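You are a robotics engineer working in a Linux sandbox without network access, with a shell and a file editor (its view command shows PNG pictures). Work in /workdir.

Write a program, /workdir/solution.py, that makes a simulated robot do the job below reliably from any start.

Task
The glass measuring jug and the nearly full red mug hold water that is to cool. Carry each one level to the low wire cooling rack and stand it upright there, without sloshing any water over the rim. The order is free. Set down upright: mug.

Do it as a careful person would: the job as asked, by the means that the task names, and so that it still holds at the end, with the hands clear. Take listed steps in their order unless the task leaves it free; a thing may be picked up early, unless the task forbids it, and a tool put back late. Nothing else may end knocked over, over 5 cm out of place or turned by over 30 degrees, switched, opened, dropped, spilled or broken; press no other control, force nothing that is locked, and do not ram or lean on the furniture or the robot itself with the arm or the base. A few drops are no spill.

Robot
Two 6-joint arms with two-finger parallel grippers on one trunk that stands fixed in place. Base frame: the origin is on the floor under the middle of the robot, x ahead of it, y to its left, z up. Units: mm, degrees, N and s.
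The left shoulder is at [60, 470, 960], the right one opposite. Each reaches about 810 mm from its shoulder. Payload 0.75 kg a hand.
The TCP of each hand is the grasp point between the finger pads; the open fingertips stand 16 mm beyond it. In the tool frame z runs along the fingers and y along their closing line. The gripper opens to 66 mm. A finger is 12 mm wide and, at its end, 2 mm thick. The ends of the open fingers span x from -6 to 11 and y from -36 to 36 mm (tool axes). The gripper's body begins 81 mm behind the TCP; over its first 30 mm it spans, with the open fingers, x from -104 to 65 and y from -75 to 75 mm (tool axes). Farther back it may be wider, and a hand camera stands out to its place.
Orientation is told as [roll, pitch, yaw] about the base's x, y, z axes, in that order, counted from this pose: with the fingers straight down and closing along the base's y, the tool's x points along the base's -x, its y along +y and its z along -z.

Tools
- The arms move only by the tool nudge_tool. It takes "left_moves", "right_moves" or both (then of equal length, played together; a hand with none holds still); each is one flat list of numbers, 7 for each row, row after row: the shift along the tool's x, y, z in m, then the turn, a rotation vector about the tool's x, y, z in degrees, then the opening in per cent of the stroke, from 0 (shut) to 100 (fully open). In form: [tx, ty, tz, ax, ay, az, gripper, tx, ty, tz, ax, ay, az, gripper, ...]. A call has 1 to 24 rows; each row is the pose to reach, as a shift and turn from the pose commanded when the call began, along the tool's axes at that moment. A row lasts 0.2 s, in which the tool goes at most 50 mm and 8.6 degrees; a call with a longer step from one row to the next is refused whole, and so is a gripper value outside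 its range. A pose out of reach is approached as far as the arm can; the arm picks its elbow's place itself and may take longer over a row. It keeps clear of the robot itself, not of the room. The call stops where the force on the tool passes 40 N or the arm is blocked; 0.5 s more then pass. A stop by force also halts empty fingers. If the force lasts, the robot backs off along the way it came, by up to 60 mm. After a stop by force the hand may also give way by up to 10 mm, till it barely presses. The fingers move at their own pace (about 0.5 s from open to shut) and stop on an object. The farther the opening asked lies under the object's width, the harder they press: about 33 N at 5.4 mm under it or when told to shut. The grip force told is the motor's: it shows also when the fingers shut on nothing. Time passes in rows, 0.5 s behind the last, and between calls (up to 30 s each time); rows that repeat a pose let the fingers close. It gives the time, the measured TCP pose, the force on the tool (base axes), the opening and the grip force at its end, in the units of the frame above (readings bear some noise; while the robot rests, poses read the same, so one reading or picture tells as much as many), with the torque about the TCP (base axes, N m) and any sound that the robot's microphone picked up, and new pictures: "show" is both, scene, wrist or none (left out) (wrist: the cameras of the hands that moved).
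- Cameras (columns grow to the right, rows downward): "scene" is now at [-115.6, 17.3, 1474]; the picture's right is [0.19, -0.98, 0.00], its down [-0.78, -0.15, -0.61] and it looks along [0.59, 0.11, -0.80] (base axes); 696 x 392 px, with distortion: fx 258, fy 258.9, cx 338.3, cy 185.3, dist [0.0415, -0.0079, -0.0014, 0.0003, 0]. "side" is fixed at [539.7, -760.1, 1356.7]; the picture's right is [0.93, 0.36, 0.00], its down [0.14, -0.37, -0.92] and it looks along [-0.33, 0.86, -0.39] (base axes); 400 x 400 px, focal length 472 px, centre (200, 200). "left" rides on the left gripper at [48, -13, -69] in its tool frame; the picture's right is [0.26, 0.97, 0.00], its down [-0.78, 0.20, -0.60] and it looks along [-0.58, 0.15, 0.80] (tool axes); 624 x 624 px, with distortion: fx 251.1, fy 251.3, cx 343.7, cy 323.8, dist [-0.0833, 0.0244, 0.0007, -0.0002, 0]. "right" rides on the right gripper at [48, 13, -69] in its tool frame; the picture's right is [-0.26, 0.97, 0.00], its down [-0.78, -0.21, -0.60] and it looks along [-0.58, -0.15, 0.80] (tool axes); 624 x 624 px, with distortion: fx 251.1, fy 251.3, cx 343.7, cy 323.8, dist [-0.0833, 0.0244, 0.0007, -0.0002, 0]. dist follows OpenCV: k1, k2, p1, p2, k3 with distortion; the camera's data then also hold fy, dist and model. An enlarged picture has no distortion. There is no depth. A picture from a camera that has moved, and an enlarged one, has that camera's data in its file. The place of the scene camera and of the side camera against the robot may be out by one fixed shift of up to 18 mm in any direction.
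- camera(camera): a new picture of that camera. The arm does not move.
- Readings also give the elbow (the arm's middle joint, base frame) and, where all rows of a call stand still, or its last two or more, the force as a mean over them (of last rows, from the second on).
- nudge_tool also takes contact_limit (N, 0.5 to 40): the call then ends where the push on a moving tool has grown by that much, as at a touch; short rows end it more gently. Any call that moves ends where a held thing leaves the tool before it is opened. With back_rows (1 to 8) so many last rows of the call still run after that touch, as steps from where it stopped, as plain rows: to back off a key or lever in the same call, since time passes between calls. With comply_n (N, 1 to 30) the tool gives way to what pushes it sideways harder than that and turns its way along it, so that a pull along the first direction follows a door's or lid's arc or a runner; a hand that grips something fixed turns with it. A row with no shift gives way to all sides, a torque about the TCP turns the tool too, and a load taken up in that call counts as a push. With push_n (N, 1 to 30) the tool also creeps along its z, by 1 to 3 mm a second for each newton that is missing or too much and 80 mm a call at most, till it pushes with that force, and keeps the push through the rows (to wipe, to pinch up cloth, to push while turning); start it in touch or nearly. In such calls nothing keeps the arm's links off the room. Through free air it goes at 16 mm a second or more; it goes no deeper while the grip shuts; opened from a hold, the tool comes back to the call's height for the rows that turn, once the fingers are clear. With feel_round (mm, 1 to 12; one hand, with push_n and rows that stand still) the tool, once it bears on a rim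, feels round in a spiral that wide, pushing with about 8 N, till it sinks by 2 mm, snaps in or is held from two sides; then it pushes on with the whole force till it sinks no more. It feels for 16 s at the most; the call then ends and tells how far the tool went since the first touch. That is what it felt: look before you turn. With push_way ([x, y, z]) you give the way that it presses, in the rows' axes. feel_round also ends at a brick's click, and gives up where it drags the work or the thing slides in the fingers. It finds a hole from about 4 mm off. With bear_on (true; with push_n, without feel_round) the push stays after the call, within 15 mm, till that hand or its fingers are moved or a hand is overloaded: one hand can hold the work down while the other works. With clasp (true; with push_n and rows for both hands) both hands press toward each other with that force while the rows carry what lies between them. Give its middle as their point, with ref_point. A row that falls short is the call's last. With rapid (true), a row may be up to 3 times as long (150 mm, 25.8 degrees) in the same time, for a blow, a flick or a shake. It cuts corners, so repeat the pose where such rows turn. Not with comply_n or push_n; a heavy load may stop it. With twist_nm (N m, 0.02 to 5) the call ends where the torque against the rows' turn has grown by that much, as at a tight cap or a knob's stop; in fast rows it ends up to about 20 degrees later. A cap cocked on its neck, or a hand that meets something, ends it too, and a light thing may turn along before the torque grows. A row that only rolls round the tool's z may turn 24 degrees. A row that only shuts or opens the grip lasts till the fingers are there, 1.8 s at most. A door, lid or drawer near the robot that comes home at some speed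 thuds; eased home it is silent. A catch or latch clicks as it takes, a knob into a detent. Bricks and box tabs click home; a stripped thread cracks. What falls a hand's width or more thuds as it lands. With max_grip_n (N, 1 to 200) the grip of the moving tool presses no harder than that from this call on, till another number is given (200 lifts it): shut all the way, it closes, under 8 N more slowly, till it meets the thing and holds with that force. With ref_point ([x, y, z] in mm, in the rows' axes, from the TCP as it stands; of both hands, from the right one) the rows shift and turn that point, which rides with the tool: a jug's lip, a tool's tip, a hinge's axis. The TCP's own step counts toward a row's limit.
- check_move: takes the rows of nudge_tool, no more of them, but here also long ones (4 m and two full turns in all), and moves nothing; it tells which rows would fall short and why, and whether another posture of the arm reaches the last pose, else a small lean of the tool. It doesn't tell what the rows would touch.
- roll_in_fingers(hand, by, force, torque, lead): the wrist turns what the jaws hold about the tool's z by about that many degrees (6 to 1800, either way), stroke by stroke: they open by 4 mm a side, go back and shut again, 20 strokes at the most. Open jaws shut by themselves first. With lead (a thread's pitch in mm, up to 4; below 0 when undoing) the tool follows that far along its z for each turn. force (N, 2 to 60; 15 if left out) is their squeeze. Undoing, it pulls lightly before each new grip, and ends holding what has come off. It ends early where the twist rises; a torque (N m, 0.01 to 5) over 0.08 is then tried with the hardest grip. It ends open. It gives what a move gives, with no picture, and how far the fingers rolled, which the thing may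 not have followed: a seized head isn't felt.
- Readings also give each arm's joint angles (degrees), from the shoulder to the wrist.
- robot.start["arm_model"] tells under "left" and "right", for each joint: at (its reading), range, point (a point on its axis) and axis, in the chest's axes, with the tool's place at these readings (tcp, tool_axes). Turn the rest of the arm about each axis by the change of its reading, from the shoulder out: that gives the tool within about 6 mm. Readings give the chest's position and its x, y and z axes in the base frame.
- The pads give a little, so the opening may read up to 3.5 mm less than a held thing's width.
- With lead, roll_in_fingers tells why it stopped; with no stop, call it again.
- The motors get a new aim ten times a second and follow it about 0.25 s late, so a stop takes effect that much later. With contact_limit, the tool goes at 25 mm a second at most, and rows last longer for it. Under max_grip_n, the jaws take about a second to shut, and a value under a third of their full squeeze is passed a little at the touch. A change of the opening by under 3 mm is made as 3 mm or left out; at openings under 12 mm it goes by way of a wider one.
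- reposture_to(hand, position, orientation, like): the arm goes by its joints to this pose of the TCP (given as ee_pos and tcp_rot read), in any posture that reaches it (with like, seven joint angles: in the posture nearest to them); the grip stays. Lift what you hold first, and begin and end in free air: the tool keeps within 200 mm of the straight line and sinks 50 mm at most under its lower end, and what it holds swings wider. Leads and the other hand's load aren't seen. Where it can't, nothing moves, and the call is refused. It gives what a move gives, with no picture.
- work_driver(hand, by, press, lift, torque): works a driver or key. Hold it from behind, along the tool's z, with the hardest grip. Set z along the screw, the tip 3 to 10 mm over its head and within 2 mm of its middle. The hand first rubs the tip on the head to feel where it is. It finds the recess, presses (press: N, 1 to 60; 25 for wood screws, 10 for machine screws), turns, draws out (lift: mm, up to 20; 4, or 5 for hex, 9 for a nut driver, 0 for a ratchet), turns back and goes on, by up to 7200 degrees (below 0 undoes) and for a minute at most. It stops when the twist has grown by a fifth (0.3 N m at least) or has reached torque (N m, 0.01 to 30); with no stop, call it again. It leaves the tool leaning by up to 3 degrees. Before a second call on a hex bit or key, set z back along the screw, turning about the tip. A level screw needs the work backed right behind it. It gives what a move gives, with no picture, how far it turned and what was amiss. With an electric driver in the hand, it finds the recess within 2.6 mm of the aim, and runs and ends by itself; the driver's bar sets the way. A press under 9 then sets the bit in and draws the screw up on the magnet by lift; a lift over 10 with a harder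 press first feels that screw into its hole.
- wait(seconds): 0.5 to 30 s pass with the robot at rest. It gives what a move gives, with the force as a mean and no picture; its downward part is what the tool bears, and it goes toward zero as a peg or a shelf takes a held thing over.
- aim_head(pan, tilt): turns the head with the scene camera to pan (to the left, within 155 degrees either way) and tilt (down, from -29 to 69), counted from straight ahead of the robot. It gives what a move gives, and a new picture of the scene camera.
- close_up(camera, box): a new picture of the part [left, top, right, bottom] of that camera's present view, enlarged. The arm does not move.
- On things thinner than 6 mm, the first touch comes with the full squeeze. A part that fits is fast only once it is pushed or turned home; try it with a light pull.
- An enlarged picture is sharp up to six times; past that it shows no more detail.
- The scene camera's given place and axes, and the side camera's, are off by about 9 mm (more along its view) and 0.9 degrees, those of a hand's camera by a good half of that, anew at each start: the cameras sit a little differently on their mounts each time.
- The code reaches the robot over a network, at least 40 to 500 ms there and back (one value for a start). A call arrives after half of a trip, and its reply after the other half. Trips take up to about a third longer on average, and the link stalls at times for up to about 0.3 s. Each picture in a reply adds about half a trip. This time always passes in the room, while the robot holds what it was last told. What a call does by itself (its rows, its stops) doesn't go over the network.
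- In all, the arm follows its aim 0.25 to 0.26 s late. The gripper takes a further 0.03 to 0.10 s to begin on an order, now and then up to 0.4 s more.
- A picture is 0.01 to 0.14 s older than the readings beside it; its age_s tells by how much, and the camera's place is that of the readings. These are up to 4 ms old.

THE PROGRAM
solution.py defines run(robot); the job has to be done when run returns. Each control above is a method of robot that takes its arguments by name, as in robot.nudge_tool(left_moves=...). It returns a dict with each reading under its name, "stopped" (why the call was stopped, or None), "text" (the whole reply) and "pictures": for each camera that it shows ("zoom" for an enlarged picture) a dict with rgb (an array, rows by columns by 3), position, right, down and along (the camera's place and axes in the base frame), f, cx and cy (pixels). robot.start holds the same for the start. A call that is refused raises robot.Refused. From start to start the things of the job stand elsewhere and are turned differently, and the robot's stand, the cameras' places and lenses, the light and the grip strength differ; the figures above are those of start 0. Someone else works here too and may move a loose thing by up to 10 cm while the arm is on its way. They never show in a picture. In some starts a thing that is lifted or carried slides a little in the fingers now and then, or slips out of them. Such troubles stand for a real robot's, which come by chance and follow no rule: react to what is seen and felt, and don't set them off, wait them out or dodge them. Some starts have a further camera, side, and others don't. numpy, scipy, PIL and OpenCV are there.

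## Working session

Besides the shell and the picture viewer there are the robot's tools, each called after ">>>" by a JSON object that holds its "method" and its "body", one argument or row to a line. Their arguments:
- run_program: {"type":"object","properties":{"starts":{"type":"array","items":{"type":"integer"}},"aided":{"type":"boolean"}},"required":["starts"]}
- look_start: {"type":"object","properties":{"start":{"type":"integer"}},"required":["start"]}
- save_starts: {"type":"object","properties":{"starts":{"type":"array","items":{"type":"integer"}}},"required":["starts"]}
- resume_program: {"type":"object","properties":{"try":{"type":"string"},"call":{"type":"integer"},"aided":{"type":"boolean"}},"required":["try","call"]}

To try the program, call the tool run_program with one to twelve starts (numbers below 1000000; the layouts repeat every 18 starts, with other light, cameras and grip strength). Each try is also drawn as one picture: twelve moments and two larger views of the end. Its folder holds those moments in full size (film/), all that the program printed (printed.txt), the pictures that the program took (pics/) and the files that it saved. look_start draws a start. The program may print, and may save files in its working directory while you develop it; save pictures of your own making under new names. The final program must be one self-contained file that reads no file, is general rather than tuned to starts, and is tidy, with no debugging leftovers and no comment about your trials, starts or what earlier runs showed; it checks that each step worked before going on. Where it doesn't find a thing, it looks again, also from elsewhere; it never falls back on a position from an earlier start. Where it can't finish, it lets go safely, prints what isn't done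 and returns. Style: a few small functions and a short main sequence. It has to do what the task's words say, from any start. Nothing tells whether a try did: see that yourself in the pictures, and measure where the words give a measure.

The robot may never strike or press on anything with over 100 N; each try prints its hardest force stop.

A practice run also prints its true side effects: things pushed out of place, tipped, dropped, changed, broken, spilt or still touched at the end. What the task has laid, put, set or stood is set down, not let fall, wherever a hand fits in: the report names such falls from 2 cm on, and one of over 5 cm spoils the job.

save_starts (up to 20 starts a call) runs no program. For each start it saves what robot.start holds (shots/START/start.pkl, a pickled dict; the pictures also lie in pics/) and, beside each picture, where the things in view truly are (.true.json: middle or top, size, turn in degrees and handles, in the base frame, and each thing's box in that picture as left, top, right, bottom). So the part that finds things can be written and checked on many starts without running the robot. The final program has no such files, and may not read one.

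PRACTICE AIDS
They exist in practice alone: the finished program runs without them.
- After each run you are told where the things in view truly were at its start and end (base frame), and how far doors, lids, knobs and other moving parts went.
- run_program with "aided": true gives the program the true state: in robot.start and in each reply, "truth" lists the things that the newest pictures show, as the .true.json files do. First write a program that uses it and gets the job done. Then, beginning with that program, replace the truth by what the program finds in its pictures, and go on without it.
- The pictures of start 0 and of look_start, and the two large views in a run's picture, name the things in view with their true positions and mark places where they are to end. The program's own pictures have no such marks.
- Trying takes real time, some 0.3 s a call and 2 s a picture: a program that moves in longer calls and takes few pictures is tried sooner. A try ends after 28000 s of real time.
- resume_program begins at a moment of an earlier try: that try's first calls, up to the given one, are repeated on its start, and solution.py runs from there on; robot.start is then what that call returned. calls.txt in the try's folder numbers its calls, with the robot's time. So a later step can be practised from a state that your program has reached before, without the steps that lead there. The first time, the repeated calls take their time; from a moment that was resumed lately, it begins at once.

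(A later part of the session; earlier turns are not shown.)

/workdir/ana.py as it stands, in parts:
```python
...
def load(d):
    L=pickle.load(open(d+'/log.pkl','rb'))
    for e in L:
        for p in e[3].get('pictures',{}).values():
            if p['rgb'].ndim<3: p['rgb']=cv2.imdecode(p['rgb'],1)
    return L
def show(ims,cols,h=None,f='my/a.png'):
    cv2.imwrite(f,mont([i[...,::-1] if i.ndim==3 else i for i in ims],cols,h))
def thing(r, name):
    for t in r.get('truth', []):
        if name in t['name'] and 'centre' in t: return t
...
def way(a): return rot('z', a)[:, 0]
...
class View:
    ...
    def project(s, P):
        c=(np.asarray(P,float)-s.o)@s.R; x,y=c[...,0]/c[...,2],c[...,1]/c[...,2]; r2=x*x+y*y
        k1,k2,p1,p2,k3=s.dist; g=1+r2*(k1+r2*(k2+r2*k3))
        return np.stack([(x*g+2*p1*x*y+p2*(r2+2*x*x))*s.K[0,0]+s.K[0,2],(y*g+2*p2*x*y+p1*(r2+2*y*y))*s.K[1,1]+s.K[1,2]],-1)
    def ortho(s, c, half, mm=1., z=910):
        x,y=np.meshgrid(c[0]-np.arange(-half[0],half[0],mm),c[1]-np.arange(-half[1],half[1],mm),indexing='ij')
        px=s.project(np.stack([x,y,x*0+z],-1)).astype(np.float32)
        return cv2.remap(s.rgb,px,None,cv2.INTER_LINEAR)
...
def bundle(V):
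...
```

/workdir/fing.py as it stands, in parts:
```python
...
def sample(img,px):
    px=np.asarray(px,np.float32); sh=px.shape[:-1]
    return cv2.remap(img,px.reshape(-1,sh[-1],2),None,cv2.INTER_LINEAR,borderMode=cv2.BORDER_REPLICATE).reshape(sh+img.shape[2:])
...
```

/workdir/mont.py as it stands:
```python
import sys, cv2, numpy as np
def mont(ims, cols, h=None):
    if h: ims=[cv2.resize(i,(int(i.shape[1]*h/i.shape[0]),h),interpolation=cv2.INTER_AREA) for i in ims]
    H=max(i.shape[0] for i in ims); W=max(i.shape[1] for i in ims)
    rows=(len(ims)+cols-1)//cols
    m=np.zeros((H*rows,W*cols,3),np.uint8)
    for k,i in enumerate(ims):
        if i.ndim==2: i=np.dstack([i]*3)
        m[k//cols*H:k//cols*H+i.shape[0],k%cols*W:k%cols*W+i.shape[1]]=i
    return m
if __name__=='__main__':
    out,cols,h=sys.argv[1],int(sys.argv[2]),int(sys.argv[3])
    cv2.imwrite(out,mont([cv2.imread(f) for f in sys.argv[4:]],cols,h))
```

View /workdir/my/a.png

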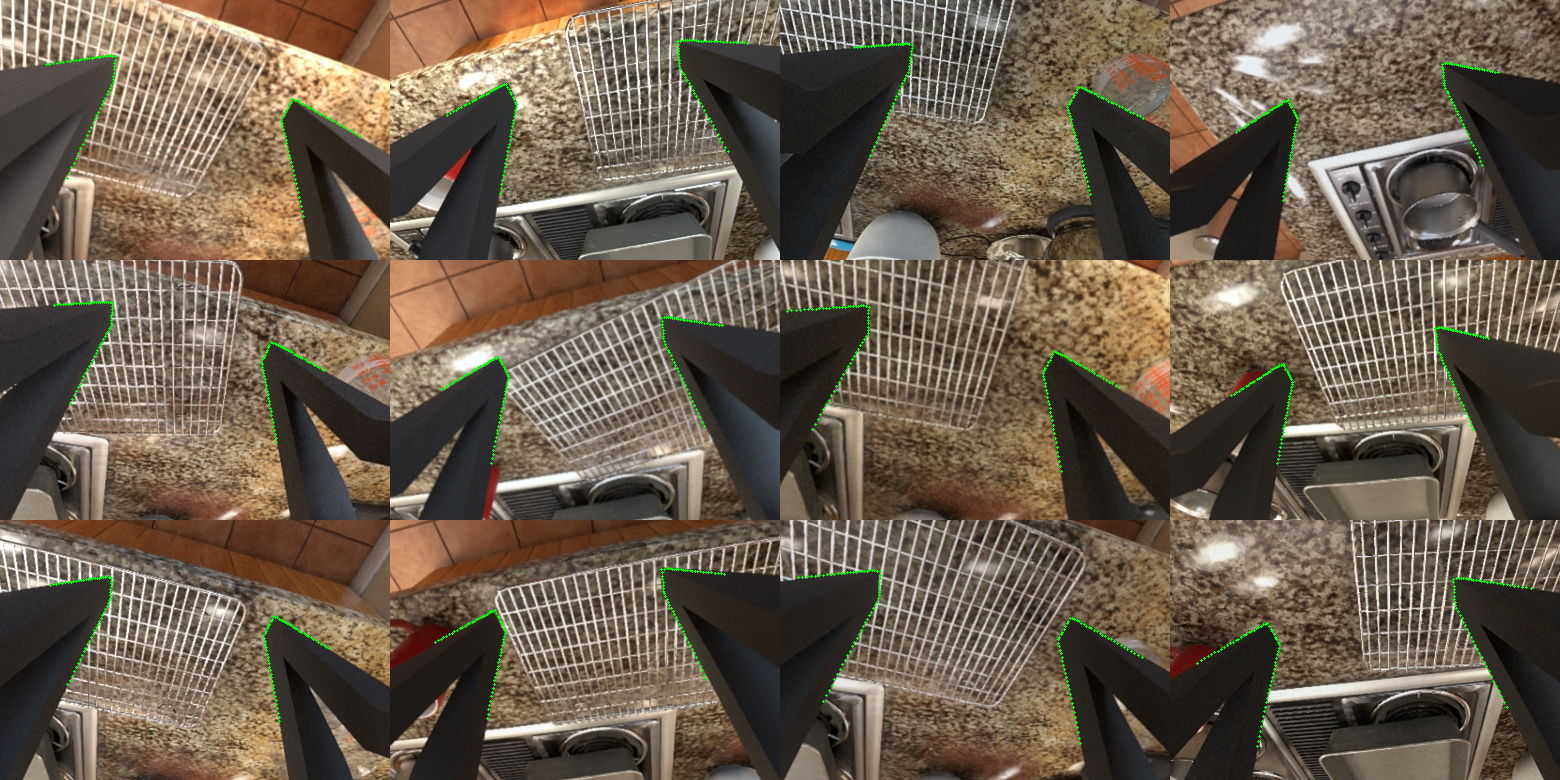

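```bash
cd /workdir; python3 -c "
from ana import *
ims=[]
for s in (1,3,4,5):
  L=load(f'runs/005_start{s}')
  T=[View(r['pictures']['zoom']) for side,tag,q,r in L if tag=='tile']
  o=np.zeros((500,1400,3),np.uint8)
  for v in T:
    a=v.ortho((450,50),(250,700),1,928); m=cv2.erode((a.max(2)>0).astype(np.uint8),np.ones((3,3)))>0; o[m]=a[m]
  ims.append(o)
show(ims[:3],1,420)
"
```

```text
(no output)
```

View /workdir/my/a.png

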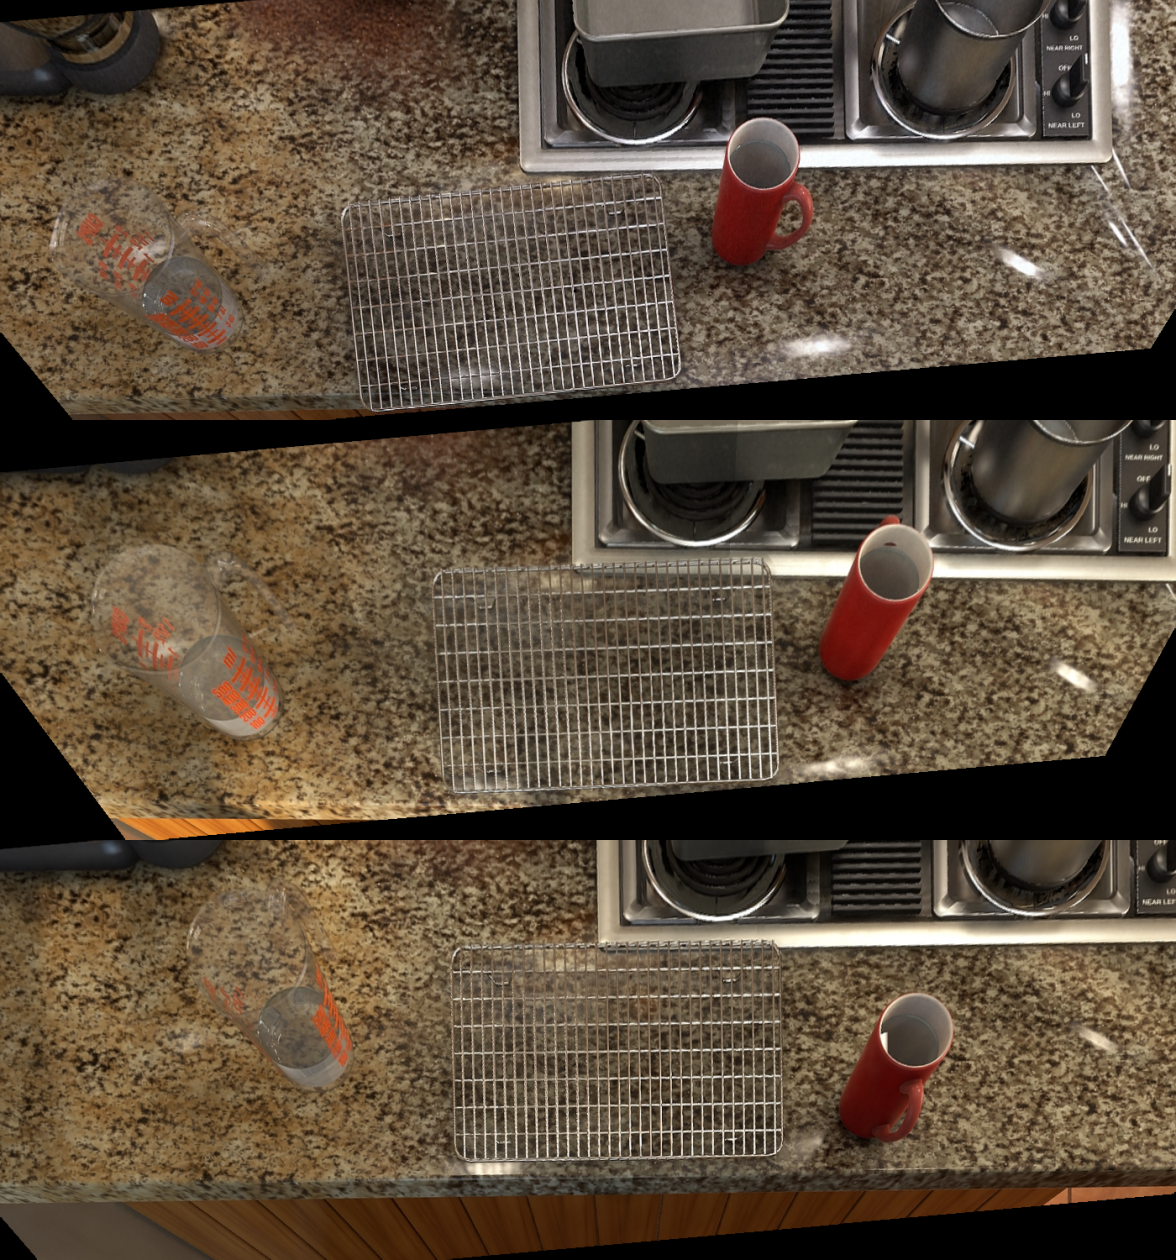

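```bash
cd /workdir; cat > ring.py <<'EOF'
from ana import *
from fing import sample
from scipy.optimize import minimize
def hue(v,ch,s): 
    f=np.log(v.rgb.astype(np.float32)+8); return cv2.GaussianBlur(f[...,0]-f[...,ch],(0,0),s)
A=np.radians(np.arange(0,360,2)); C=np.c_[np.cos(A),np.sin(A),0*A]
def sc(v,img,c,r,w,k=6):
    c=np.atleast_2d(c)[:,None]
    return np.tanh(k*(sample(img,v.project(c+C*(r+w)))-sample(img,v.project(c+C*(r-w))))).mean(1)
for s in (1,3,4,5):
  L=load(f'runs/005_start{s}')
  for sd,nm,ch,r0,z0,off in (('right','mug',1,37,1005,-19),('left','jug',2,45,940,20)):
    E=[(tag,r) for side,tag,q,r in L if side==sd and tag in('hover','pre','down')]
    V=[View(r['pictures'][sd]) for _,r in E]
    P,n,res=bundle(V)
    for v,(o,R) in zip(V,P): v.o=o; v.R=R@v.R
    t=thing(E[0][1],nm); c=np.array(t['centre'])+off*way(t['yaw']); c[2]=z0
    g=np.arange(-70,70,2.); S=c+np.stack(np.meshgrid(g,g,[-10,0,10]),-1).reshape(-1,3)
    x=S[sc(V[0],hue(V[0],ch,1.5),S,r0,2).argmax()]; x=np.r_[x,r0]
    for w,b in ((3,2.5),(1.5,1.2),(.8,.7)):
        I=[hue(v,ch,b) for v in V]
        x=minimize(lambda x:-sum(sc(v,im,x[:3],x[3],w)[0] for v,im in zip(V,I)),x,method='Nelder-Mead',options=dict(initial_simplex=x+np.r_[np.zeros((1,4)),np.eye(4)*w])).x
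    print(s,nm,x.round(2).tolist(),[round(float(sc(v,im,x[:3],x[3],w)[0]),2) for v,im in zip(V,I)], 'r/h',x[3]/(x[2]-910))
    if nm=='jug':
        pickle.dump((V,x,t),open(f'my/jug{s}.pkl','wb'))
EOF
python3 ring.py
```

```text
1 mug [449.69, -155.57, 1001.13, 36.47] [0.83, 0.76, 0.76] r/h 0.400186188044009
1 jug [361.65, 506.5, 945.1, 47.68] [0.67, 0.6, 0.62] r/h 1.3584730209415266
3 mug [453.88, -281.39, 1003.37, 37.34] [0.91, 0.77, 0.7] r/h 0.3998916440967194
3 jug [381.28, 462.91, 946.07, 48.07] [0.61, 0.57, 0.57] r/h 1.3325056348168198
4 mug [395.65, -320.87, 1003.15, 37.63] [0.83, 0.8, 0.75] r/h 0.40400544053263404
4 jug [465.43, 367.25, 943.94, 45.99] [0.66, 0.52, 0.57] r/h 1.3552060828086698
5 mug [470.77, -438.41, 1007.51, 38.75] [0.89, 0.76, 0.74] r/h 0.39736427617951214
5 jug [410.39, 336.7, 946.22, 49.67] [0.67, 0.67, 0.4] r/h 1.3714052843728983
```

```bash
cd /workdir; cat > unw.py <<'EOF'
from ana import *
from fing import sample
ims=[]
for s in (1,3,4,5):
    V,x,t=pickle.load(open(f'my/jug{s}.pkl','rb')); k=x[3]/47.8
    a,h=np.meshgrid(np.radians(np.arange(0,360,.7)+t['yaw']),np.arange(120,20,-.6))
    r=51.5+(h-35.3)*.138
    P=x[:3]+k*np.stack([r*np.cos(a),r*np.sin(a),h-35.3],-1)
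    for v in V: ims.append(sample(v.rgb,v.project(P)))
show(ims,3)
EOF
python3 unw.py
```

```text
(no output)
```

View /workdir/my/a.png

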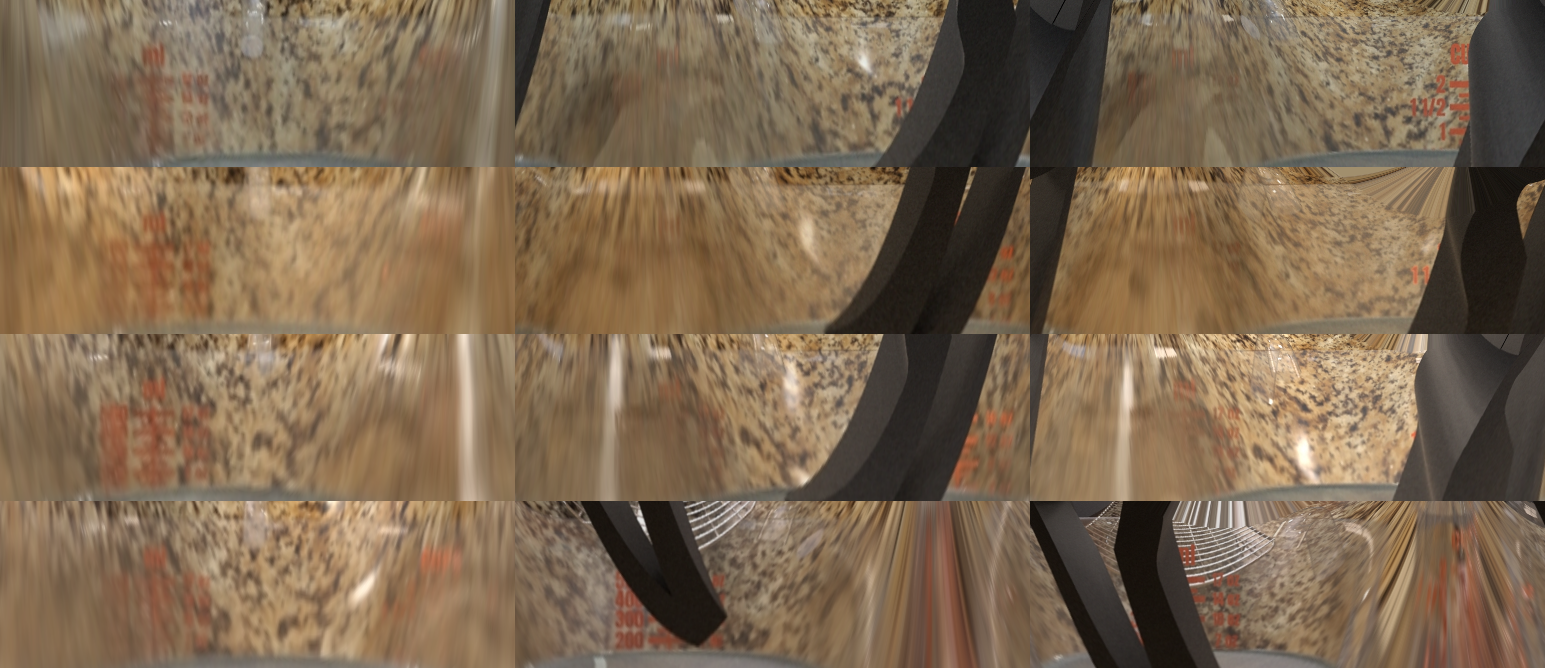

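```bash
cd /workdir; mkdir -p parts; cat > parts/base.py <<'EOF'
from typing import NamedTuple

import cv2
import numpy as np
from scipy.optimize import least_squares
from scipy.spatial.transform import Rotation

COUNTER = 910.0
RACK_HEIGHT = 18.0
UP = np.array([0.0, 0.0, 1.0])
FINGERS_DOWN = np.diag([-1.0, 1.0, -1.0])
FINGER_OUTLINE = np.array([[-12.3, 2.6, -20], [-1, 0, 16], [8.8, 0, 16], [8.8, 1.8, 16], [14.6, 11.3, -10]])


class Vessel(NamedTuple):
    name: str
    height: float
    circle_radius: float
    circle_height: float
    channel: int
    wall_radius: float
    taper: float
    depth: float


JUG = Vessel("jug", 111, 47.8, 35.3, 2, 57.5, 8, 35)
MUG = Vessel("mug", 95, 37.5, 94.0, 1, 37.0, 0, 15)


class Trouble(Exception):
    pass


def turn(yaw):
    return Rotation.from_euler("z", yaw, degrees=True).as_matrix()


def way(yaw):
    a = np.radians(yaw)
    return np.stack([np.cos(a), np.sin(a), 0 * a], -1)


def bearing(v):
    return np.degrees(np.arctan2(v[1], v[0]))


def wrap(angle):
    return (angle + 180) % 360 - 180


def axes(pose):
    return Rotation.from_euler("ZXY", pose[3:], degrees=True).as_matrix() @ FINGERS_DOWN


def raised(pose, by):
    return pose + [0, 0, by, 0, 0, 0]


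def best(score, middle, half, step):
    ticks = [np.arange(-h, h + 1e-6, s) for h, s, _ in np.broadcast(half, step, middle)]
    grid = middle + np.stack(np.meshgrid(*ticks), -1).reshape(-1, len(middle))
    scores = np.concatenate([score(grid[i:i + 1000]) for i in range(0, len(grid), 1000)])
    return grid[scores.argmax()], scores.max()


def sample(image, pixels):
    flat = np.float32(pixels).reshape(-1, pixels.shape[-2], 2)
    return cv2.remap(image, flat, None, cv2.INTER_LINEAR).reshape(pixels.shape[:-1] + image.shape[2:])


class View:
    def __init__(self, pic):
        self.rgb = pic["rgb"]
        self.place = np.array(pic["position"], float)
        self.axes = np.column_stack([pic["right"], pic["down"], pic["along"]])
        self.lens = np.array([[pic["f"], 0, pic["cx"]], [0, pic.get("fy", pic["f"]), pic["cy"]], [0, 0, 1.0]])
        self.dist = np.array(pic.get("dist", np.zeros(5)), float)

    def project(self, points):
        seen = (points - self.place) @ self.axes
        x, y = np.moveaxis(seen[..., :2] / np.maximum(seen[..., 2:], 1), -1, 0)
        k1, k2, p1, p2, k3 = self.dist
        r2 = x * x + y * y
        gain = 1 + r2 * (k1 + r2 * (k2 + r2 * k3)) + 2 * (p1 * y + p2 * x)
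        return np.stack([x * gain + p2 * r2, y * gain + p1 * r2], -1) @ self.lens[:2, :2] + self.lens[:2, 2]

    def rays(self, pixels):
        flat = cv2.undistortPoints(np.float64(pixels).reshape(-1, 1, 2), self.lens, self.dist)[:, 0]
        return np.c_[flat, np.ones(len(flat))] @ self.axes.T

    def on_level(self, pixels, z):
        rays = self.rays(pixels)
        return self.place + rays * (z - self.place[2]) / rays[:, 2:]

    def redness(self, channel):
        light = np.log(np.float32(self.rgb) + 8)
        return light[..., 0] - light[..., channel]


def fit_outline(view, image, outline, guess, reach):
    """Shift an outline in space until the image is lower inside it than outside; gives shift and contrast."""
    for half, step, width in ((reach, 2, 2.5), (3, 0.6, 1.5), (0.8, 0.2, 1)):
        smooth = cv2.GaussianBlur(image, (0, 0), 0.7 * width)

        def contrast(shifts):
            line = view.project(outline + shifts[:, None, None])
            across = np.gradient(line, axis=-2)[..., ::-1] * [-1, 1]
            across *= width / (np.linalg.norm(across, axis=-1, keepdims=True) + 1e-9)
            return np.tanh(sample(smooth, line + across) - sample(smooth, line - across)).mean((1, 2))
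        guess, score = best(contrast, guess, half, step)
    return guess, score


def find_circle(view, vessel, near, reach):
    circle = way(np.arange(360, 0, -5.0))[None] * vessel.circle_radius + UP * vessel.circle_height
    return fit_outline(view, 6 * view.redness(vessel.channel), circle, near, reach)


def true_up(first, second):
    """The counter's normal as the second of two views has it."""
    sift = cv2.SIFT_create(contrastThreshold=0.02)
    (spots_a, looks_a), (spots_b, looks_b) = (sift.detectAndCompute(v.rgb, None) for v in (first, second))
    pairs = [m for m, rival in cv2.BFMatcher().knnMatch(looks_a, looks_b, k=2) if m.distance < 0.8 * rival.distance]
    a = first.on_level([spots_a[m.queryIdx].pt for m in pairs], COUNTER)
    b = second.on_level([spots_b[m.trainIdx].pt for m in pairs], COUNTER)
    near = (np.linalg.norm(a - b, axis=1) < 25) & (np.linalg.norm((b - second.place)[:, :2], axis=1) < 300)
    a, b = a[near] - first.place, b[near] - second.place
    plane, agree = cv2.findHomography(b[:, :2] / b[:, 2:], a[:, :2] / a[:, 2:], cv2.RANSAC, 0.003)
    normal = max((n.ravel() for n in cv2.decomposeHomographyMat(plane, np.eye(3))[3]), key=lambda n: n[2])
    return normal, agree.sum()


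class Arm:
    def __init__(self, robot, side):
        self.robot, self.side, self.reply = robot, side, robot.start
        self.shoulder = np.add(robot.start["chest position"], robot.start["arm_model"][side]["point"][1])
        self.twist, self.mount = np.eye(3), np.zeros(3)
        self.aim, self.opening = np.zeros(6), 100
        self.aim = self.pose()

    def read(self, what):
        return np.array(self.reply[f"{self.side}_{what}"])

    def pose(self, true=True):
        tool = Rotation.from_euler("xyz", self.read("tcp_rot"), degrees=True).as_matrix() @ FINGERS_DOWN
        tool = tool @ self.twist if true else tool
        angles = Rotation.from_matrix(tool @ FINGERS_DOWN).as_euler("ZXY", degrees=True)
        return np.r_[self.read("ee_pos"), self.aim[3:] + wrap(angles - self.aim[3:])]

    def stretch(self, pose):
        return np.linalg.norm(pose[:3] - 200 * (axes(pose) @ self.twist.T)[:, 2] - self.shoulder)

    def play(self, aims, openings):
        for i in range(0, len(aims), 24):
            back = axes(self.aim).T
            rows = [[*back @ (aim - self.aim)[:3] / 1000,
                     *Rotation.from_matrix(back @ axes(aim)).as_rotvec(degrees=True), opening]
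                    for aim, opening in zip(aims[i:i + 24], openings[i:i + 24])]
            self.reply = self.robot.nudge_tool(**{f"{self.side}_moves": np.ravel(rows).tolist()})
            self.aim, self.opening = aims[i + len(rows) - 1], rows[-1][-1]
            if self.reply["stopped"] or "out of reach" in self.reply["text"]:
                self.aim = self.pose(true=False)
                raise Trouble(self.reply["stopped"] or "a pose was out of reach")

    def move(self, goal, speed=120, turn_speed=25):
        change = goal - self.pose()
        seconds = max(np.linalg.norm(change[:3]) / speed, np.linalg.norm(change[3:]) / turn_speed)
        ease = (1 - np.cos(np.linspace(0, np.pi, int(seconds / 0.2) + 3)[1:])) / 2
        self.play(self.aim + np.outer(ease, change), [self.opening] * len(ease))

    def settle(self, goal, within, speed=30):
        for _ in range(5):
            self.move(goal, speed)
            if np.abs(goal - self.pose()).max() < within:
                break

    def fingers(self, *openings):
        self.play([self.aim] * len(openings), openings)

    def look(self):
        view = View(self.robot.camera(camera=self.side)["pictures"][self.side])
        pose, told = self.pose(), axes(self.pose(true=False))
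        view.place = pose[:3] + axes(pose) @ (told.T @ (view.place - pose[:3]) + self.mount)
        view.axes = axes(pose) @ told.T @ view.axes
        return view

    def find_mount(self, view):
        pose = self.pose()
        edge = np.concatenate([np.linspace(a, b, n, endpoint=False) for a, b, n in
                               zip(FINGER_OUTLINE, FINGER_OUTLINE[1:], (24, 8, 2, 24))])
        edge[:, 1] += self.read("finger_gap") / 2
        fingers = pose[:3] + np.array([edge * [1, -1, 1], edge[::-1]]) @ axes(pose).T
        shift, score = fit_outline(view, 3 * np.log(np.float32(view.rgb[..., 0]) + 8), fingers, np.zeros(3), 20)
        self.mount = self.mount - axes(pose).T @ shift
        view.place = view.place - shift
        return score
EOF
cat > parts/devlog.py <<'EOF'


import pickle, sys, traceback
np.set_printoptions(precision=1, suppress=True, linewidth=220)
LOG = []
OUT = open('notes.txt', 'w')
def note(*a):
    print(*a, file=OUT, flush=True)
class Spy:
    def __init__(s, robot):
        s._r, s.start, s.Refused = robot, robot.start, robot.Refused
        s.truth = {}; s.see(robot.start)
    def see(s, r):
        for t in r.get('truth', []):
            if 'centre' in t: s.truth[t['name'].split()[-1]] = t
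    def __getattr__(s, name):
        def call(**kw):
            r = getattr(s._r, name)(**kw)
            s.see(r)
            st = [f.name for f in traceback.extract_stack() if f.filename.endswith('solution.py') and f.name not in ('run', '_run', 'call', 'play')]
            LOG.append((name, st, kw, r))
            if name == 'nudge_tool':
                sd = 'left' if 'left_moves' in kw else 'right'
                t = s.truth.get('jug' if sd == 'left' else 'mug')
                note(f"#{len(LOG)} {r['time']:.0f}s", sd[0], '>'.join(st[-3:]), np.array(r[sd+'_ee_pos']), f"|F| {np.linalg.norm(r[sd+'_contact_force']):.0f} Fz {r[sd+'_contact_force'][2]:.0f} gap", r[sd+'_finger_gap'], r['stopped'] or '', *((np.array(t['centre']), t['yaw'], 'tilt', t['tilt']) if t else ()))
            return r
        return call
_run = run
def run(robot):
    try:
        _run(Spy(robot))
    finally:
        out = []
        for n, st, kw, r in LOG:
            r = dict(r); r['pictures'] = {c: {k: v for k, v in p.items() if k != 'rgb'} for c, p in r.get('pictures', {}).items()}
            out.append((n, st, kw, r))
        pickle.dump(out, open('log.pkl', 'wb'))
EOF
cat > parts/exp1.py <<'EOF'

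def true_foot(robot, v):
    t = robot.truth[v.name]; c = np.array(t['centre'])+way(t['yaw'])*(-19 if v.name == 'mug' else 20); c[2] = t['foot_top_z'][0]
    return c, t['yaw']
def grip_pose(v, foot, yaw, side, lean, depth, extra=0, u0=3):
    p = foot - side*v.wall_radius*way(yaw+90) + u0*way(yaw) + UP*(v.height-depth+16*np.cos(np.radians(lean))+np.sin(np.radians(lean)))
    return np.r_[p, yaw, side*(v.taper+extra), lean]
def run(robot):
    arms = {s: Arm(robot, s) for s in ('left', 'right')}
    for a in arms.values():
        a.move(np.array([300, a.shoulder[1]*1.15, 1200, 0, 0, 0]))
    robot.aim_head(pan=3, tilt=45)
    for x in (50, 240, 430):
        robot.close_up(camera='scene', box=[x, 130, x+230, 260])
    for v, a, tests in ((JUG, arms['left'], ((10, 35, 0), (10, 25, 0), (10, 50, 0), (0, 35, 0), (10, 35, 4))), (MUG, arms['right'], ((10, 15, 0), (25, 15, 0), (10, 22, 0), (10, 15, 3)))):
        foot, vy = true_foot(robot, v)
        az = bearing(foot-a.shoulder)
        def merit(d):
            off = abs(wrap(az+d+90*np.sign(d)-vy))
            return min(min(off, 180-off) if v is JUG else off, 75)-abs(abs(d)-55)*.3
        d = max([s*k for s in (1, -1) for k in range(20, 101, 10)], key=merit); side = np.sign(d); yaw = az+d-180*side
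        a.move(np.r_[foot+way(yaw)*30+UP*240, yaw, 0, 25])
        first = a.look()
        note('mount', a.find_mount(first), a.mount)
        foot, sc = find_circle(first, v, foot, (70, 70, 12)); note('circle', foot, sc, true_foot(robot, v), d)
        a.move(np.r_[foot+way(yaw)*10+UP*(v.height+55), yaw, 0, 25])
        second = a.look()
        note('mount', a.find_mount(second), a.mount)
        n, cnt = true_up(first, second)
        R = axes(a.pose()); E = Rotation.align_vectors([UP], [n])[0]
        a.twist = a.twist @ R.T @ E.as_matrix() @ R
        note('up', E.as_rotvec(degrees=True), cnt)
        for lean, depth, extra in tests:
          try:
            note('== test', v.name, lean, depth, extra)
            foot, sc = find_circle(a.look(), v, foot, (40, 40, 12)); note('circle', foot, sc, true_foot(robot, v))
            if sc < .25: break
            g = grip_pose(v, foot, yaw, side, lean, depth, extra)
            a.move(raised(g, depth+25), 60)
            a.move(raised(g, 10), 40)
            foot2, sc = find_circle(a.look(), v, foot, 8); note('circle', foot2, sc)
            if sc > .25: g = grip_pose(v, foot2, yaw, side, lean, depth, extra)
            a.settle(g, 1.2)
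            a.fingers(45, 40, 35, 30, 25, 20, 15, 10, 0, 0)
            a.look(); g = a.pose()
            a.settle(raised(g, 20), 2, 20); note('lifted', a.pose()-g, a.aim-a.pose())
            a.look()
            a.move(raised(g, 5), 20)
            a.settle(g, 1.5, 20); note('down', a.pose()-g, a.aim-a.pose())
          except Trouble as e: note('trouble', e)
          a.fingers(20, 30, 40, 100)
          a.move(np.r_[foot+way(yaw)*10+UP*(v.height+55), yaw, 0, 25]*[0, 0, 1, 0, 0, 0]+a.pose()*[1, 1, 0, 1, 1, 1], 60)
        a.move(np.array([300, a.shoulder[1]*1.15, 1200, 0, 0, 0]))
EOF
cat parts/base.py parts/exp1.py parts/devlog.py > solution.py
```

```text
(no output)
```

>>> {"method": "run_program", "body": {
  "starts": [3],
  "aided": true
}}

```text
start 3: the program ran to its end; ended at 61 s after 27 calls; force stops 1, the hardest at 40 N; side effects: none; picture: runs/006_start3/film.png
truly, at the start (base frame, mm): glass measuring jug middle [392.0, 449.0, 965.0], turned 135.0 degrees; cooling rack top [403.0, 30.0, 928.0], turned -87.0 degrees; mug middle [467.0, -265.0, 957.0], turned -5.0 degrees; cooling rack middle [403.0, 30.0, 919.0], turned -87.0 degrees
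truly, at the end (base frame, mm): glass measuring jug middle [392.0, 449.0, 965.0], turned 135.0 degrees; cooling rack top [403.0, 30.0, 928.0], turned -87.0 degrees; mug middle [452.0, -261.0, 957.0], turned -9.0 degrees; clear bowl cover middle [710.0, 591.0, 1142.0], turned -90.0 degrees; near left burner knob middle [621.0, -619.0, 926.0], turned to 0.0 degrees (shut 0.0, open 200.0); stand mixer whisk middle [710.0, 597.0, 1314.0], turned to 0.0 degrees (shut 0.0, open 360.0)
truly, parts that move: stand mixer whisk turns from 0 (shut) to 360 (open) degrees: 0 at the start, 0 to 0 on the way, 0 at the end; near left burner knob turns from 0 (shut) to 200 (open) degrees: 0 at the start, 0 to 0 on the way, 0 at the end; stand mixer speed dial turns from 0 (shut) to 180 (open) degrees: 0 at the start, 0 to 0 on the way, 0 at the end; near right burner knob turns from 0 (shut) to 200 (open) degrees: 0 at the start, 0 to 0 on the way, 0 at the end
```

```bash
cd /workdir; d=$(ls -d runs/* | tail -1); head -32 $d/notes.txt | sed -E 's/ +/ /g'; grep -B1 -E "^(==|lifted|trouble|mount|up)" $d/notes.txt | tail -n +9| grep -vE "^--|l move|r move" | sed -E 's/ +/ /g'
```

```text
#1 4s l move [ 298.1 541.6 1197.9] |F| 17 Fz -14 gap 66.1 [392. 449. 965.] 135.0 tilt 0
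#2 9s r move [ 297.3 -544.2 1196.6] |F| 17 Fz -13 gap 66.1 [ 467. -265. 957.] -5.0 tilt 0
#7 18s l move [ 359. 491.4 1149.5] |F| 15 Fz 9 gap 66.1 [392. 449. 965.] 135.0 tilt 0
#8 20s l move [ 363. 489.8 1148. ] |F| 15 Fz 9 gap 66.1 [392. 449. 965.] 135.0 tilt 0
mount 0.53763115 [-3.2 6.6 4.9]
circle [314.7 394.3 912.6] 0.18738493 (array([377.9, 463.1, 910. ]), 135.0) -50
#10 23s l move [ 307.8 400.2 1081. ] |F| 12 Fz 7 gap 66.1 [392. 449. 965.] 135.0 tilt 0
mount 0.5589199 [-2.9 6. 4.9]
up [-2.3 0.3 0. ] 681
== test jug 10 35 0
circle [274.3 391.1 914.8] 0.19070345 (array([377.9, 463.1, 910. ]), 135.0)
#13 32s l move [ 297.5 532.6 1193.7] |F| 16 Fz -13 gap 66.1 [392. 449. 965.] 135.0 tilt 0
#14 33s l move [ 296.3 540.5 1199.2] |F| 14 Fz -11 gap 66.1 [392. 449. 965.] 135.0 tilt 0
#15 38s r move [ 443. -292.6 1158.5] |F| 4 Fz 3 gap 66.1 [ 467. -265. 957.] -5.0 tilt 0
mount 0.74849594 [ 8.7 3.4 -7.8]
circle [ 514.7 -233.1 899.6] 0.17457594 (array([ 448.1, -263.3, 910. ]), -5.0) 50
#17 42s r move [ 511.9 -240.9 1045.6] |F| 21 Fz -6 gap 66.1 [ 467. -265. 957.] -5.0 tilt 0
mount 0.61597633 [ 10.4 4.7 -11.3]
up [-5.8 -3.8 0. ] 319
== test mug 10 15 0
circle [ 496.3 -245.5 891.6] 0.2984597 (array([ 448.1, -263.3, 910. ]), -5.0)
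#20 46s r move [ 468.3 -240.6 1023.9] |F| 22 Fz 7 gap 65.5 [ 465. -260. 958.] 2.0 tilt 0
#21 48s r move [ 453.8 -233.9 1023.3] |F| 32 Fz 28 gap 65.9 [ 459. -255. 964.] 4.0 tilt 9
circle [ 502.1 -237.9 901. ] 0.14824533
#23 51s r settle>move [ 454.9 -228.3 1022.2] |F| 3 Fz -1 gap 66.1 stopped in row 8 (right hand): the force on the tool passed its limit at 40 N (the readings are from after the stop); the commanded pose is now the measured one [ 459. -251. 964.] 5.0 tilt 11
trouble stopped in row 8 (right hand): the force on the tool passed its limit at 40 N (the readings are from after the stop); the commanded pose is now the measured one
#24 53s r fingers [ 457.1 -230.3 1025.8] |F| 8 Fz 5 gap 65.5 [ 448. -262. 961.] -14.0 tilt 5
#25 55s r move [ 454.4 -229.7 1035. ] |F| 14 Fz -7 gap 65.9 [ 452. -261. 957.] -9.0 tilt 0
== test mug 25 15 0
circle [ 459.9 -281.1 875.8] 0.21468191 (array([ 433.2, -258. , 910. ]), -9.0)
#27 61s r move [ 304.5 -540.7 1198.7] |F| 8 Fz -8 gap 65.9 [ 452. -261. 957.] -9.0 tilt 0
mount 0.74849594 [ 8.7 3.4 -7.8]
mount 0.61597633 [ 10.4 4.7 -11.3]
up [-5.8 -3.8 0. ] 319
== test mug 10 15 0
#23 51s r settle>move [ 454.9 -228.3 1022.2] |F| 3 Fz -1 gap 66.1 stopped in row 8 (right hand): the force on the tool passed its limit at 40 N (the readings are from after the stop); the commanded pose is now the measured one [ 459. -251. 964.] 5.0 tilt 11
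trouble stopped in row 8 (right hand): the force on the tool passed its limit at 40 N (the readings are from after the stop); the commanded pose is now the measured one
== test mug 25 15 0
```

```bash
cd /workdir; sed -i 's/np.arange(360, 0, -5.0)/np.arange(0, 360, 5.0)/' parts/base.py; cat > off.py <<'EOF'
import sys, json, glob, pickle, time, os
sys.path.insert(0,'parts')
from mont import mont
import numpy as np, cv2
np.set_printoptions(precision=1, suppress=True, linewidth=200)
def pic(f):
    p=json.load(open(f[:-4]+'.json')); p['rgb']=cv2.imread(f)[...,::-1].copy(); return p
def show(ims,cols,h=None,f='my/a.png'):
    cv2.imwrite(f,mont([i[...,::-1] if i.ndim==3 else i for i in ims],cols,h))
def thing(r, name):
    for t in r.get('truth', r.get('things',[])):
        if name in t['name'] and 'centre' in t: return t
def truth0(s,name): return thing(json.load(open(f'shots/{s%18}/pics/000_scene.true.json')),name)
EOF
python3 -c "
from off import *
from base import *
t=time.time()
print(find_circle(View(pic('runs/006_start3/pics/009_left.png')),JUG,np.array([378,463,910.]),(70,70,12)),time.time()-t)
print(find_circle(View(pic('runs/006_start3/pics/016_right.png')),MUG,np.array([448,-263,910.]),(70,70,12)))
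"; sed -i 's/if sc < .25: break/if sc < .35: break/; s/if sc > .25: g/if sc > .3: g/' parts/exp1.py; sed -i "s/note('mount', a.find_mount(second), a.mount)/pass/" parts/exp1.py; cat parts/base.py parts/exp1.py parts/devlog.py > solution.py
```

```text
Traceback (most recent call last):
  File "<string>", line 5, in <module>
    print(find_circle(View(pic('runs/006_start3/pics/009_left.png')),JUG,np.array([378,463,910.]),(70,70,12)),time.time()-t)
                           ~~~^^^^^^^^^^^^^^^^^^^^^^^^^^^^^^^^^^^^^
  File "/workdir/off.py", line 7, in pic
    p=json.load(open(f[:-4]+'.json')); p['rgb']=cv2.imread(f)[...,::-1].copy(); return p
                ~~~~^^^^^^^^^^^^^^^^
FileNotFoundError: [Errno 2] No such file or directory: 'runs/006_start3/pics/009_left.json'
```

>>> {"method": "run_program", "body": {
  "starts": [3],
  "aided": true
}}

```text
start 3: the program ran to its end; ended at 302 s after 187 calls; force stops 0; side effects: none; picture: runs/007_start3/film.png
truly, at the start (base frame, mm): glass measuring jug middle [392.0, 449.0, 965.0], turned 135.0 degrees; cooling rack top [403.0, 30.0, 928.0], turned -87.0 degrees; mug middle [467.0, -265.0, 957.0], turned -5.0 degrees; cooling rack middle [403.0, 30.0, 919.0], turned -87.0 degrees
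truly, at the end (base frame, mm): glass measuring jug middle [393.0, 440.0, 965.0], turned 126.0 degrees; cooling rack top [403.0, 30.0, 928.0], turned -87.0 degrees; mug middle [455.0, -247.0, 957.0], turned 8.0 degrees; clear bowl cover middle [710.0, 591.0, 1142.0], turned -90.0 degrees; stand mixer whisk middle [710.0, 597.0, 1314.0], turned to 0.0 degrees (shut 0.0, open 360.0); near left burner knob middle [621.0, -619.0, 926.0], turned to 0.0 degrees (shut 0.0, open 200.0)
truly, parts that move: stand mixer whisk turns from 0 (shut) to 360 (open) degrees: 0 at the start, 0 to 0 on the way, 0 at the end; near left burner knob turns from 0 (shut) to 200 (open) degrees: 0 at the start, 0 to 0 on the way, 0 at the end; stand mixer speed dial turns from 0 (shut) to 180 (open) degrees: 0 at the start, 0 to 0 on the way, 0 at the end
```

```bash
cd /workdir; d=$(ls -d runs/* | tail -1); sed -n 10,32p $d/notes.txt | sed -E 's/ +/ /g'; grep -B1 -E "^(==|lifted|trouble|mount|up)" $d/notes.txt | tail -n +9| grep -vE "^--|l move|r move" | sed -E 's/ +/ /g'
```

```text
circle [376.5 462.5 907.8] 0.7775734 (array([377.9, 463.1, 910. ]), 135.0)
#13 28s l move [ 330.8 427.5 1060.1] |F| 12 Fz 3 gap 66.1 [392. 449. 965.] 135.0 tilt 0
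#14 30s l move [ 326.6 428.1 1016.9] |F| 8 Fz 8 gap 66.1 [392. 449. 965.] 135.0 tilt 0
circle [381.7 461.3 911.8] 0.49435246
#16 32s l settle>move [ 335. 426.8 1004.4] |F| 7 Fz 7 gap 66.1 [392. 449. 965.] 135.0 tilt 0
#17 35s l fingers [ 335.6 428. 1002.4] |F| 3 Fz 3 gap 4.9 [393. 447. 965.] 132.0 tilt 0
#19 38s l settle>move [ 330.4 428.7 1011.2] |F| 17 Fz -15 gap 4.9 [386. 447. 970.] 133.0 tilt 4
#20 40s l settle>move [ 336.5 426.4 1019.7] |F| 17 Fz -17 gap 4.9 [392. 445. 979.] 133.0 tilt 3
#21 41s l settle>move [ 337. 427.6 1020.7] |F| 13 Fz -11 gap 4.9 [393. 446. 980.] 133.0 tilt 3
lifted [ 1.4 -0.4 18.3 -0.1 0.4 -0.4] [ 2.7 1.1 13.3 -0.4 -3.6 -0.7]
#23 43s l move [ 338. 427.5 1011.5] |F| 13 Fz -2 gap 4.9 [395. 446. 972.] 133.0 tilt 2
#24 45s l settle>move [ 334.4 428.5 1005.5] |F| 13 Fz 1 gap 4.9 [391. 448. 967.] 133.0 tilt 2
#25 46s l settle>move [ 334.3 428.6 1005.4] |F| 3 Fz -2 gap 4.9 [391. 448. 967.] 133.0 tilt 2
#26 48s l settle>move [ 334.4 428. 1003.7] |F| 12 Fz -4 gap 4.9 [392. 447. 966.] 133.0 tilt 1
down [-1.2 0. 1.3 0.1 -0.4 0.3] [ 4. 0.5 1.8 -0.5 -1.4 -2.4]
#27 50s l fingers [ 335. 428.9 1003.9] |F| 5 Fz -2 gap 65.9 [391. 447. 965.] 133.0 tilt 0
#28 52s l move [ 338.4 428.3 1067.7] |F| 9 Fz -9 gap 65.9 [391. 447. 965.] 133.0 tilt 0
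== test jug 10 25 0
circle [382.7 461.3 910.8] 0.665248 (array([377.4, 461.6, 910. ]), 133.0)
#30 54s l move [ 337.1 427.8 1067.5] |F| 13 Fz 7 gap 65.9 [391. 447. 965.] 133.0 tilt 0
#31 56s l move [ 334.9 427.4 1024.1] |F| 11 Fz 5 gap 65.9 [391. 447. 965.] 133.0 tilt 0
circle [382.3 460.5 911. ] 0.5949275
#33 58s l settle>move [ 334.9 427.4 1016.1] |F| 7 Fz 6 gap 65.9 [391. 447. 965.] 133.0 tilt 0
lifted [ 1.4 -0.4 18.3 -0.1 0.4 -0.4] [ 2.7 1.1 13.3 -0.4 -3.6 -0.7]
== test jug 10 25 0
#38 67s l settle>move [ 334.5 426.8 1031.2] |F| 15 Fz -13 gap 5.0 [390. 445. 980.] 132.0 tilt 4
lifted [ 0. -0.1 18.5 0.1 0.7 -0.5] [ 4.1 -0.3 8.2 -0.6 -2.7 -1.4]
== test jug 10 50 0
#53 91s l settle>move [ 337.3 424. 1006.4] |F| 13 Fz -11 gap 5.4 [391. 442. 984.] 131.0 tilt 2
lifted [ 0.5 -0.1 19.6 0.2 0.1 -0.1] [ 3.8 -0.2 14.5 -0.6 -3.7 -0.4]
== test jug 0 35 0
#72 120s l settle>move [ 339.3 422.6 1021.6] |F| 12 Fz -8 gap 4.7 [394. 440. 983.] 127.0 tilt 2
lifted [ 1.4 0.4 19.4 -0. -0. -0.3] [ 1.6 0.8 13.1 -0.2 -3. -0.3]
== test jug 10 35 4
#93 152s l settle>move [ 336.8 420. 1023.1] |F| 12 Fz -10 gap 4.9 [392. 440. 988.] 126.0 tilt 2
lifted [ 0.3 0.8 20.8 0.1 -0.1 -0.2] [ 3.2 -0.4 14.1 -0.4 -3.5 -0.4]
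mount 0.7409816 [ 8.9 3.6 -8. ]
up [-5.7 -4. 0. ] 628
== test mug 10 15 0
#117 196s r settle>move [ 410. -261.3 1031.1] |F| 11 Fz -10 gap 5.0 [ 464. -261. 974.] -1.0 tilt 3
lifted [ 0.1 1.5 19.3 -0.1 -0.3 0. ] [ 0.6 0.3 19.4 -0.7 -1.8 6.1]
== test mug 25 15 0
#139 228s r settle>move [ 408.1 -259.1 1034.4] |F| 19 Fz -2 gap 4.9 [ 459. -255. 973.] 3.0 tilt 4
lifted [ 0. 0.2 19.3 -0.1 0.2 -0.1] [-1.2 0.4 14.7 0.7 -2.8 5.8]
== test mug 10 22 0
#162 261s r settle>move [ 406.7 -251.8 1025.4] |F| 17 Fz -5 gap 4.0 [ 461. -251. 973.] 7.0 tilt 3
lifted [ 0.8 0.6 18.6 -0.3 -0.2 -0.2] [ 0.5 -0.8 17.4 -0.9 -2.5 6. ]
== test mug 10 15 3
#181 289s r settle>move [ 400.8 -250.5 1033.1] |F| 14 Fz -14 gap 4.0 [ 457. -249. 975.] 8.0 tilt 1
lifted [ 1. 0.2 19.2 -0.5 -0.4 -0.2] [ 1.4 1.3 15.2 -0.8 -2.7 5.5]
```

```bash
cd /workdir; cat > unw2.py <<'EOF'
from off import *
from base import *
ims=[]
for s,f in ((1,'runs/005_start1'),(3,'runs/005_start3'),(2,'runs/005_start2'),(0,'runs/004_start0')):
    v=View(pic(sorted(glob.glob(f+'/pics/*zoom.png'))[0])); t=truth0(s,'jug')
    c=np.array(t['centre'])+20*way(t['yaw']); c[2]=910
    circ=way(np.arange(0,360,3.))*47.8+UP*35.3
    img=cv2.GaussianBlur(6*v.redness(2),(0,0),1)
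    back=way(np.arange(-80,80,3.)+bearing(c-v.place))
    c2,sc=best(lambda S:np.tanh(sample(img,v.project(S[:,None]+back*49+UP*35.3))-sample(img,v.project(S[:,None]+back*46.6+UP*35.3))).mean(1),c,(36,36,0),1)
    print(c,c2,sc)
    a,h=np.meshgrid(np.arange(0,360,.25),np.arange(100,0,-.5))
    r=51.5+(h-35.3)*.138
    im=sample(v.rgb,v.project(c2+way(a+t['yaw'])*r[...,None]+UP*h[...,None])).copy()
    for k in range(0,360,10): cv2.line(im,(4*k,0),(4*k,6),(0,255,0)); cv2.putText(im,str(k),(4*k-10,17),0,.33,(255,255,255))
    for k in range(10,100,10): cv2.line(im,(760,200-2*k),(800,200-2*k),(0,255,0)); cv2.putText(im,str(k),(802,204-2*k),0,.33,(255,255,255))
    ims.append(im)
show(ims,1)
import ana
from scipy.optimize import minimize
for s in (3,4,5):
    L=ana.load(f'runs/005_start{s}')
    E=[r for side,tag,q,r in L if side=='right' and tag in('hover','pre','down','close')]
    V=[ana.View(r['pictures']['right']) for r in E]; P,_,_=ana.bundle(V)
    t=thing(E[0],'mug'); c=np.array(t['centre'])-19*way(t['yaw']); c[2]=910
    for k in (2,):
        v=View(E[k]['pictures']['right']); v.place=P[k][0]; v.axes=P[k][1]@v.axes
        foot,sc=find_circle(v,MUG,c,(30,30,20))
        far=way(np.arange(-75,-35,1.)*np.sign(way(0)@[1,0,0])+bearing(foot-v.place)); far2=way(np.arange(35,75,1.)+bearing(foot-v.place))
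        for ff in (far,far2):
            hs=np.arange(95,65,-1.)
            print(s,[int(np.median(sample(v.rgb[...,0],v.project(foot+ff[None]*35.3+UP*h)))) for h in hs])
EOF
python3 unw2.py
```

```text
[358.8 522.  910. ] [331.8 515.  910. ] 0.4647031
[377.9 463.1 910. ] [380.9 474.1 910. ] 0.4399187
[368.2 363.6 910. ] [364.2 369.6 910. ] 0.670896
[443.2 484.6 910. ] [471.2 492.6 910. ] 0.29830986
3 [45, 44, 44, 44, 44, 43, 44, 45, 44, 44, 44, 44, 44, 44, 44, 44, 45, 45, 45, 45, 46, 46, 45, 46, 46, 46, 46, 48, 48, 48]
3 [241, 219, 195, 169, 157, 151, 147, 145, 145, 144, 142, 140, 138, 136, 135, 131, 131, 129, 127, 118, 108, 111, 123, 134, 136, 137, 138, 138, 138, 138]
4 [244, 232, 208, 186, 172, 162, 159, 155, 150, 146, 142, 136, 132, 130, 127, 126, 123, 120, 114, 100, 90, 90, 93, 95, 96, 96, 96, 96, 95, 95]
4 [58, 58, 58, 59, 58, 58, 58, 58, 58, 58, 58, 58, 57, 57, 57, 57, 57, 57, 57, 57, 56, 56, 56, 56, 56, 56, 56, 56, 55, 55]
5 [34, 35, 36, 36, 36, 35, 36, 36, 38, 37, 37, 38, 38, 38, 38, 38, 39, 39, 40, 40, 40, 41, 41, 41, 42, 43, 43, 42, 42, 42]
5 [229, 197, 163, 133, 128, 126, 128, 128, 128, 130, 130, 129, 128, 127, 130, 130, 129, 128, 126, 118, 102, 102, 118, 133, 138, 140, 140, 140, 140, 141]
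```

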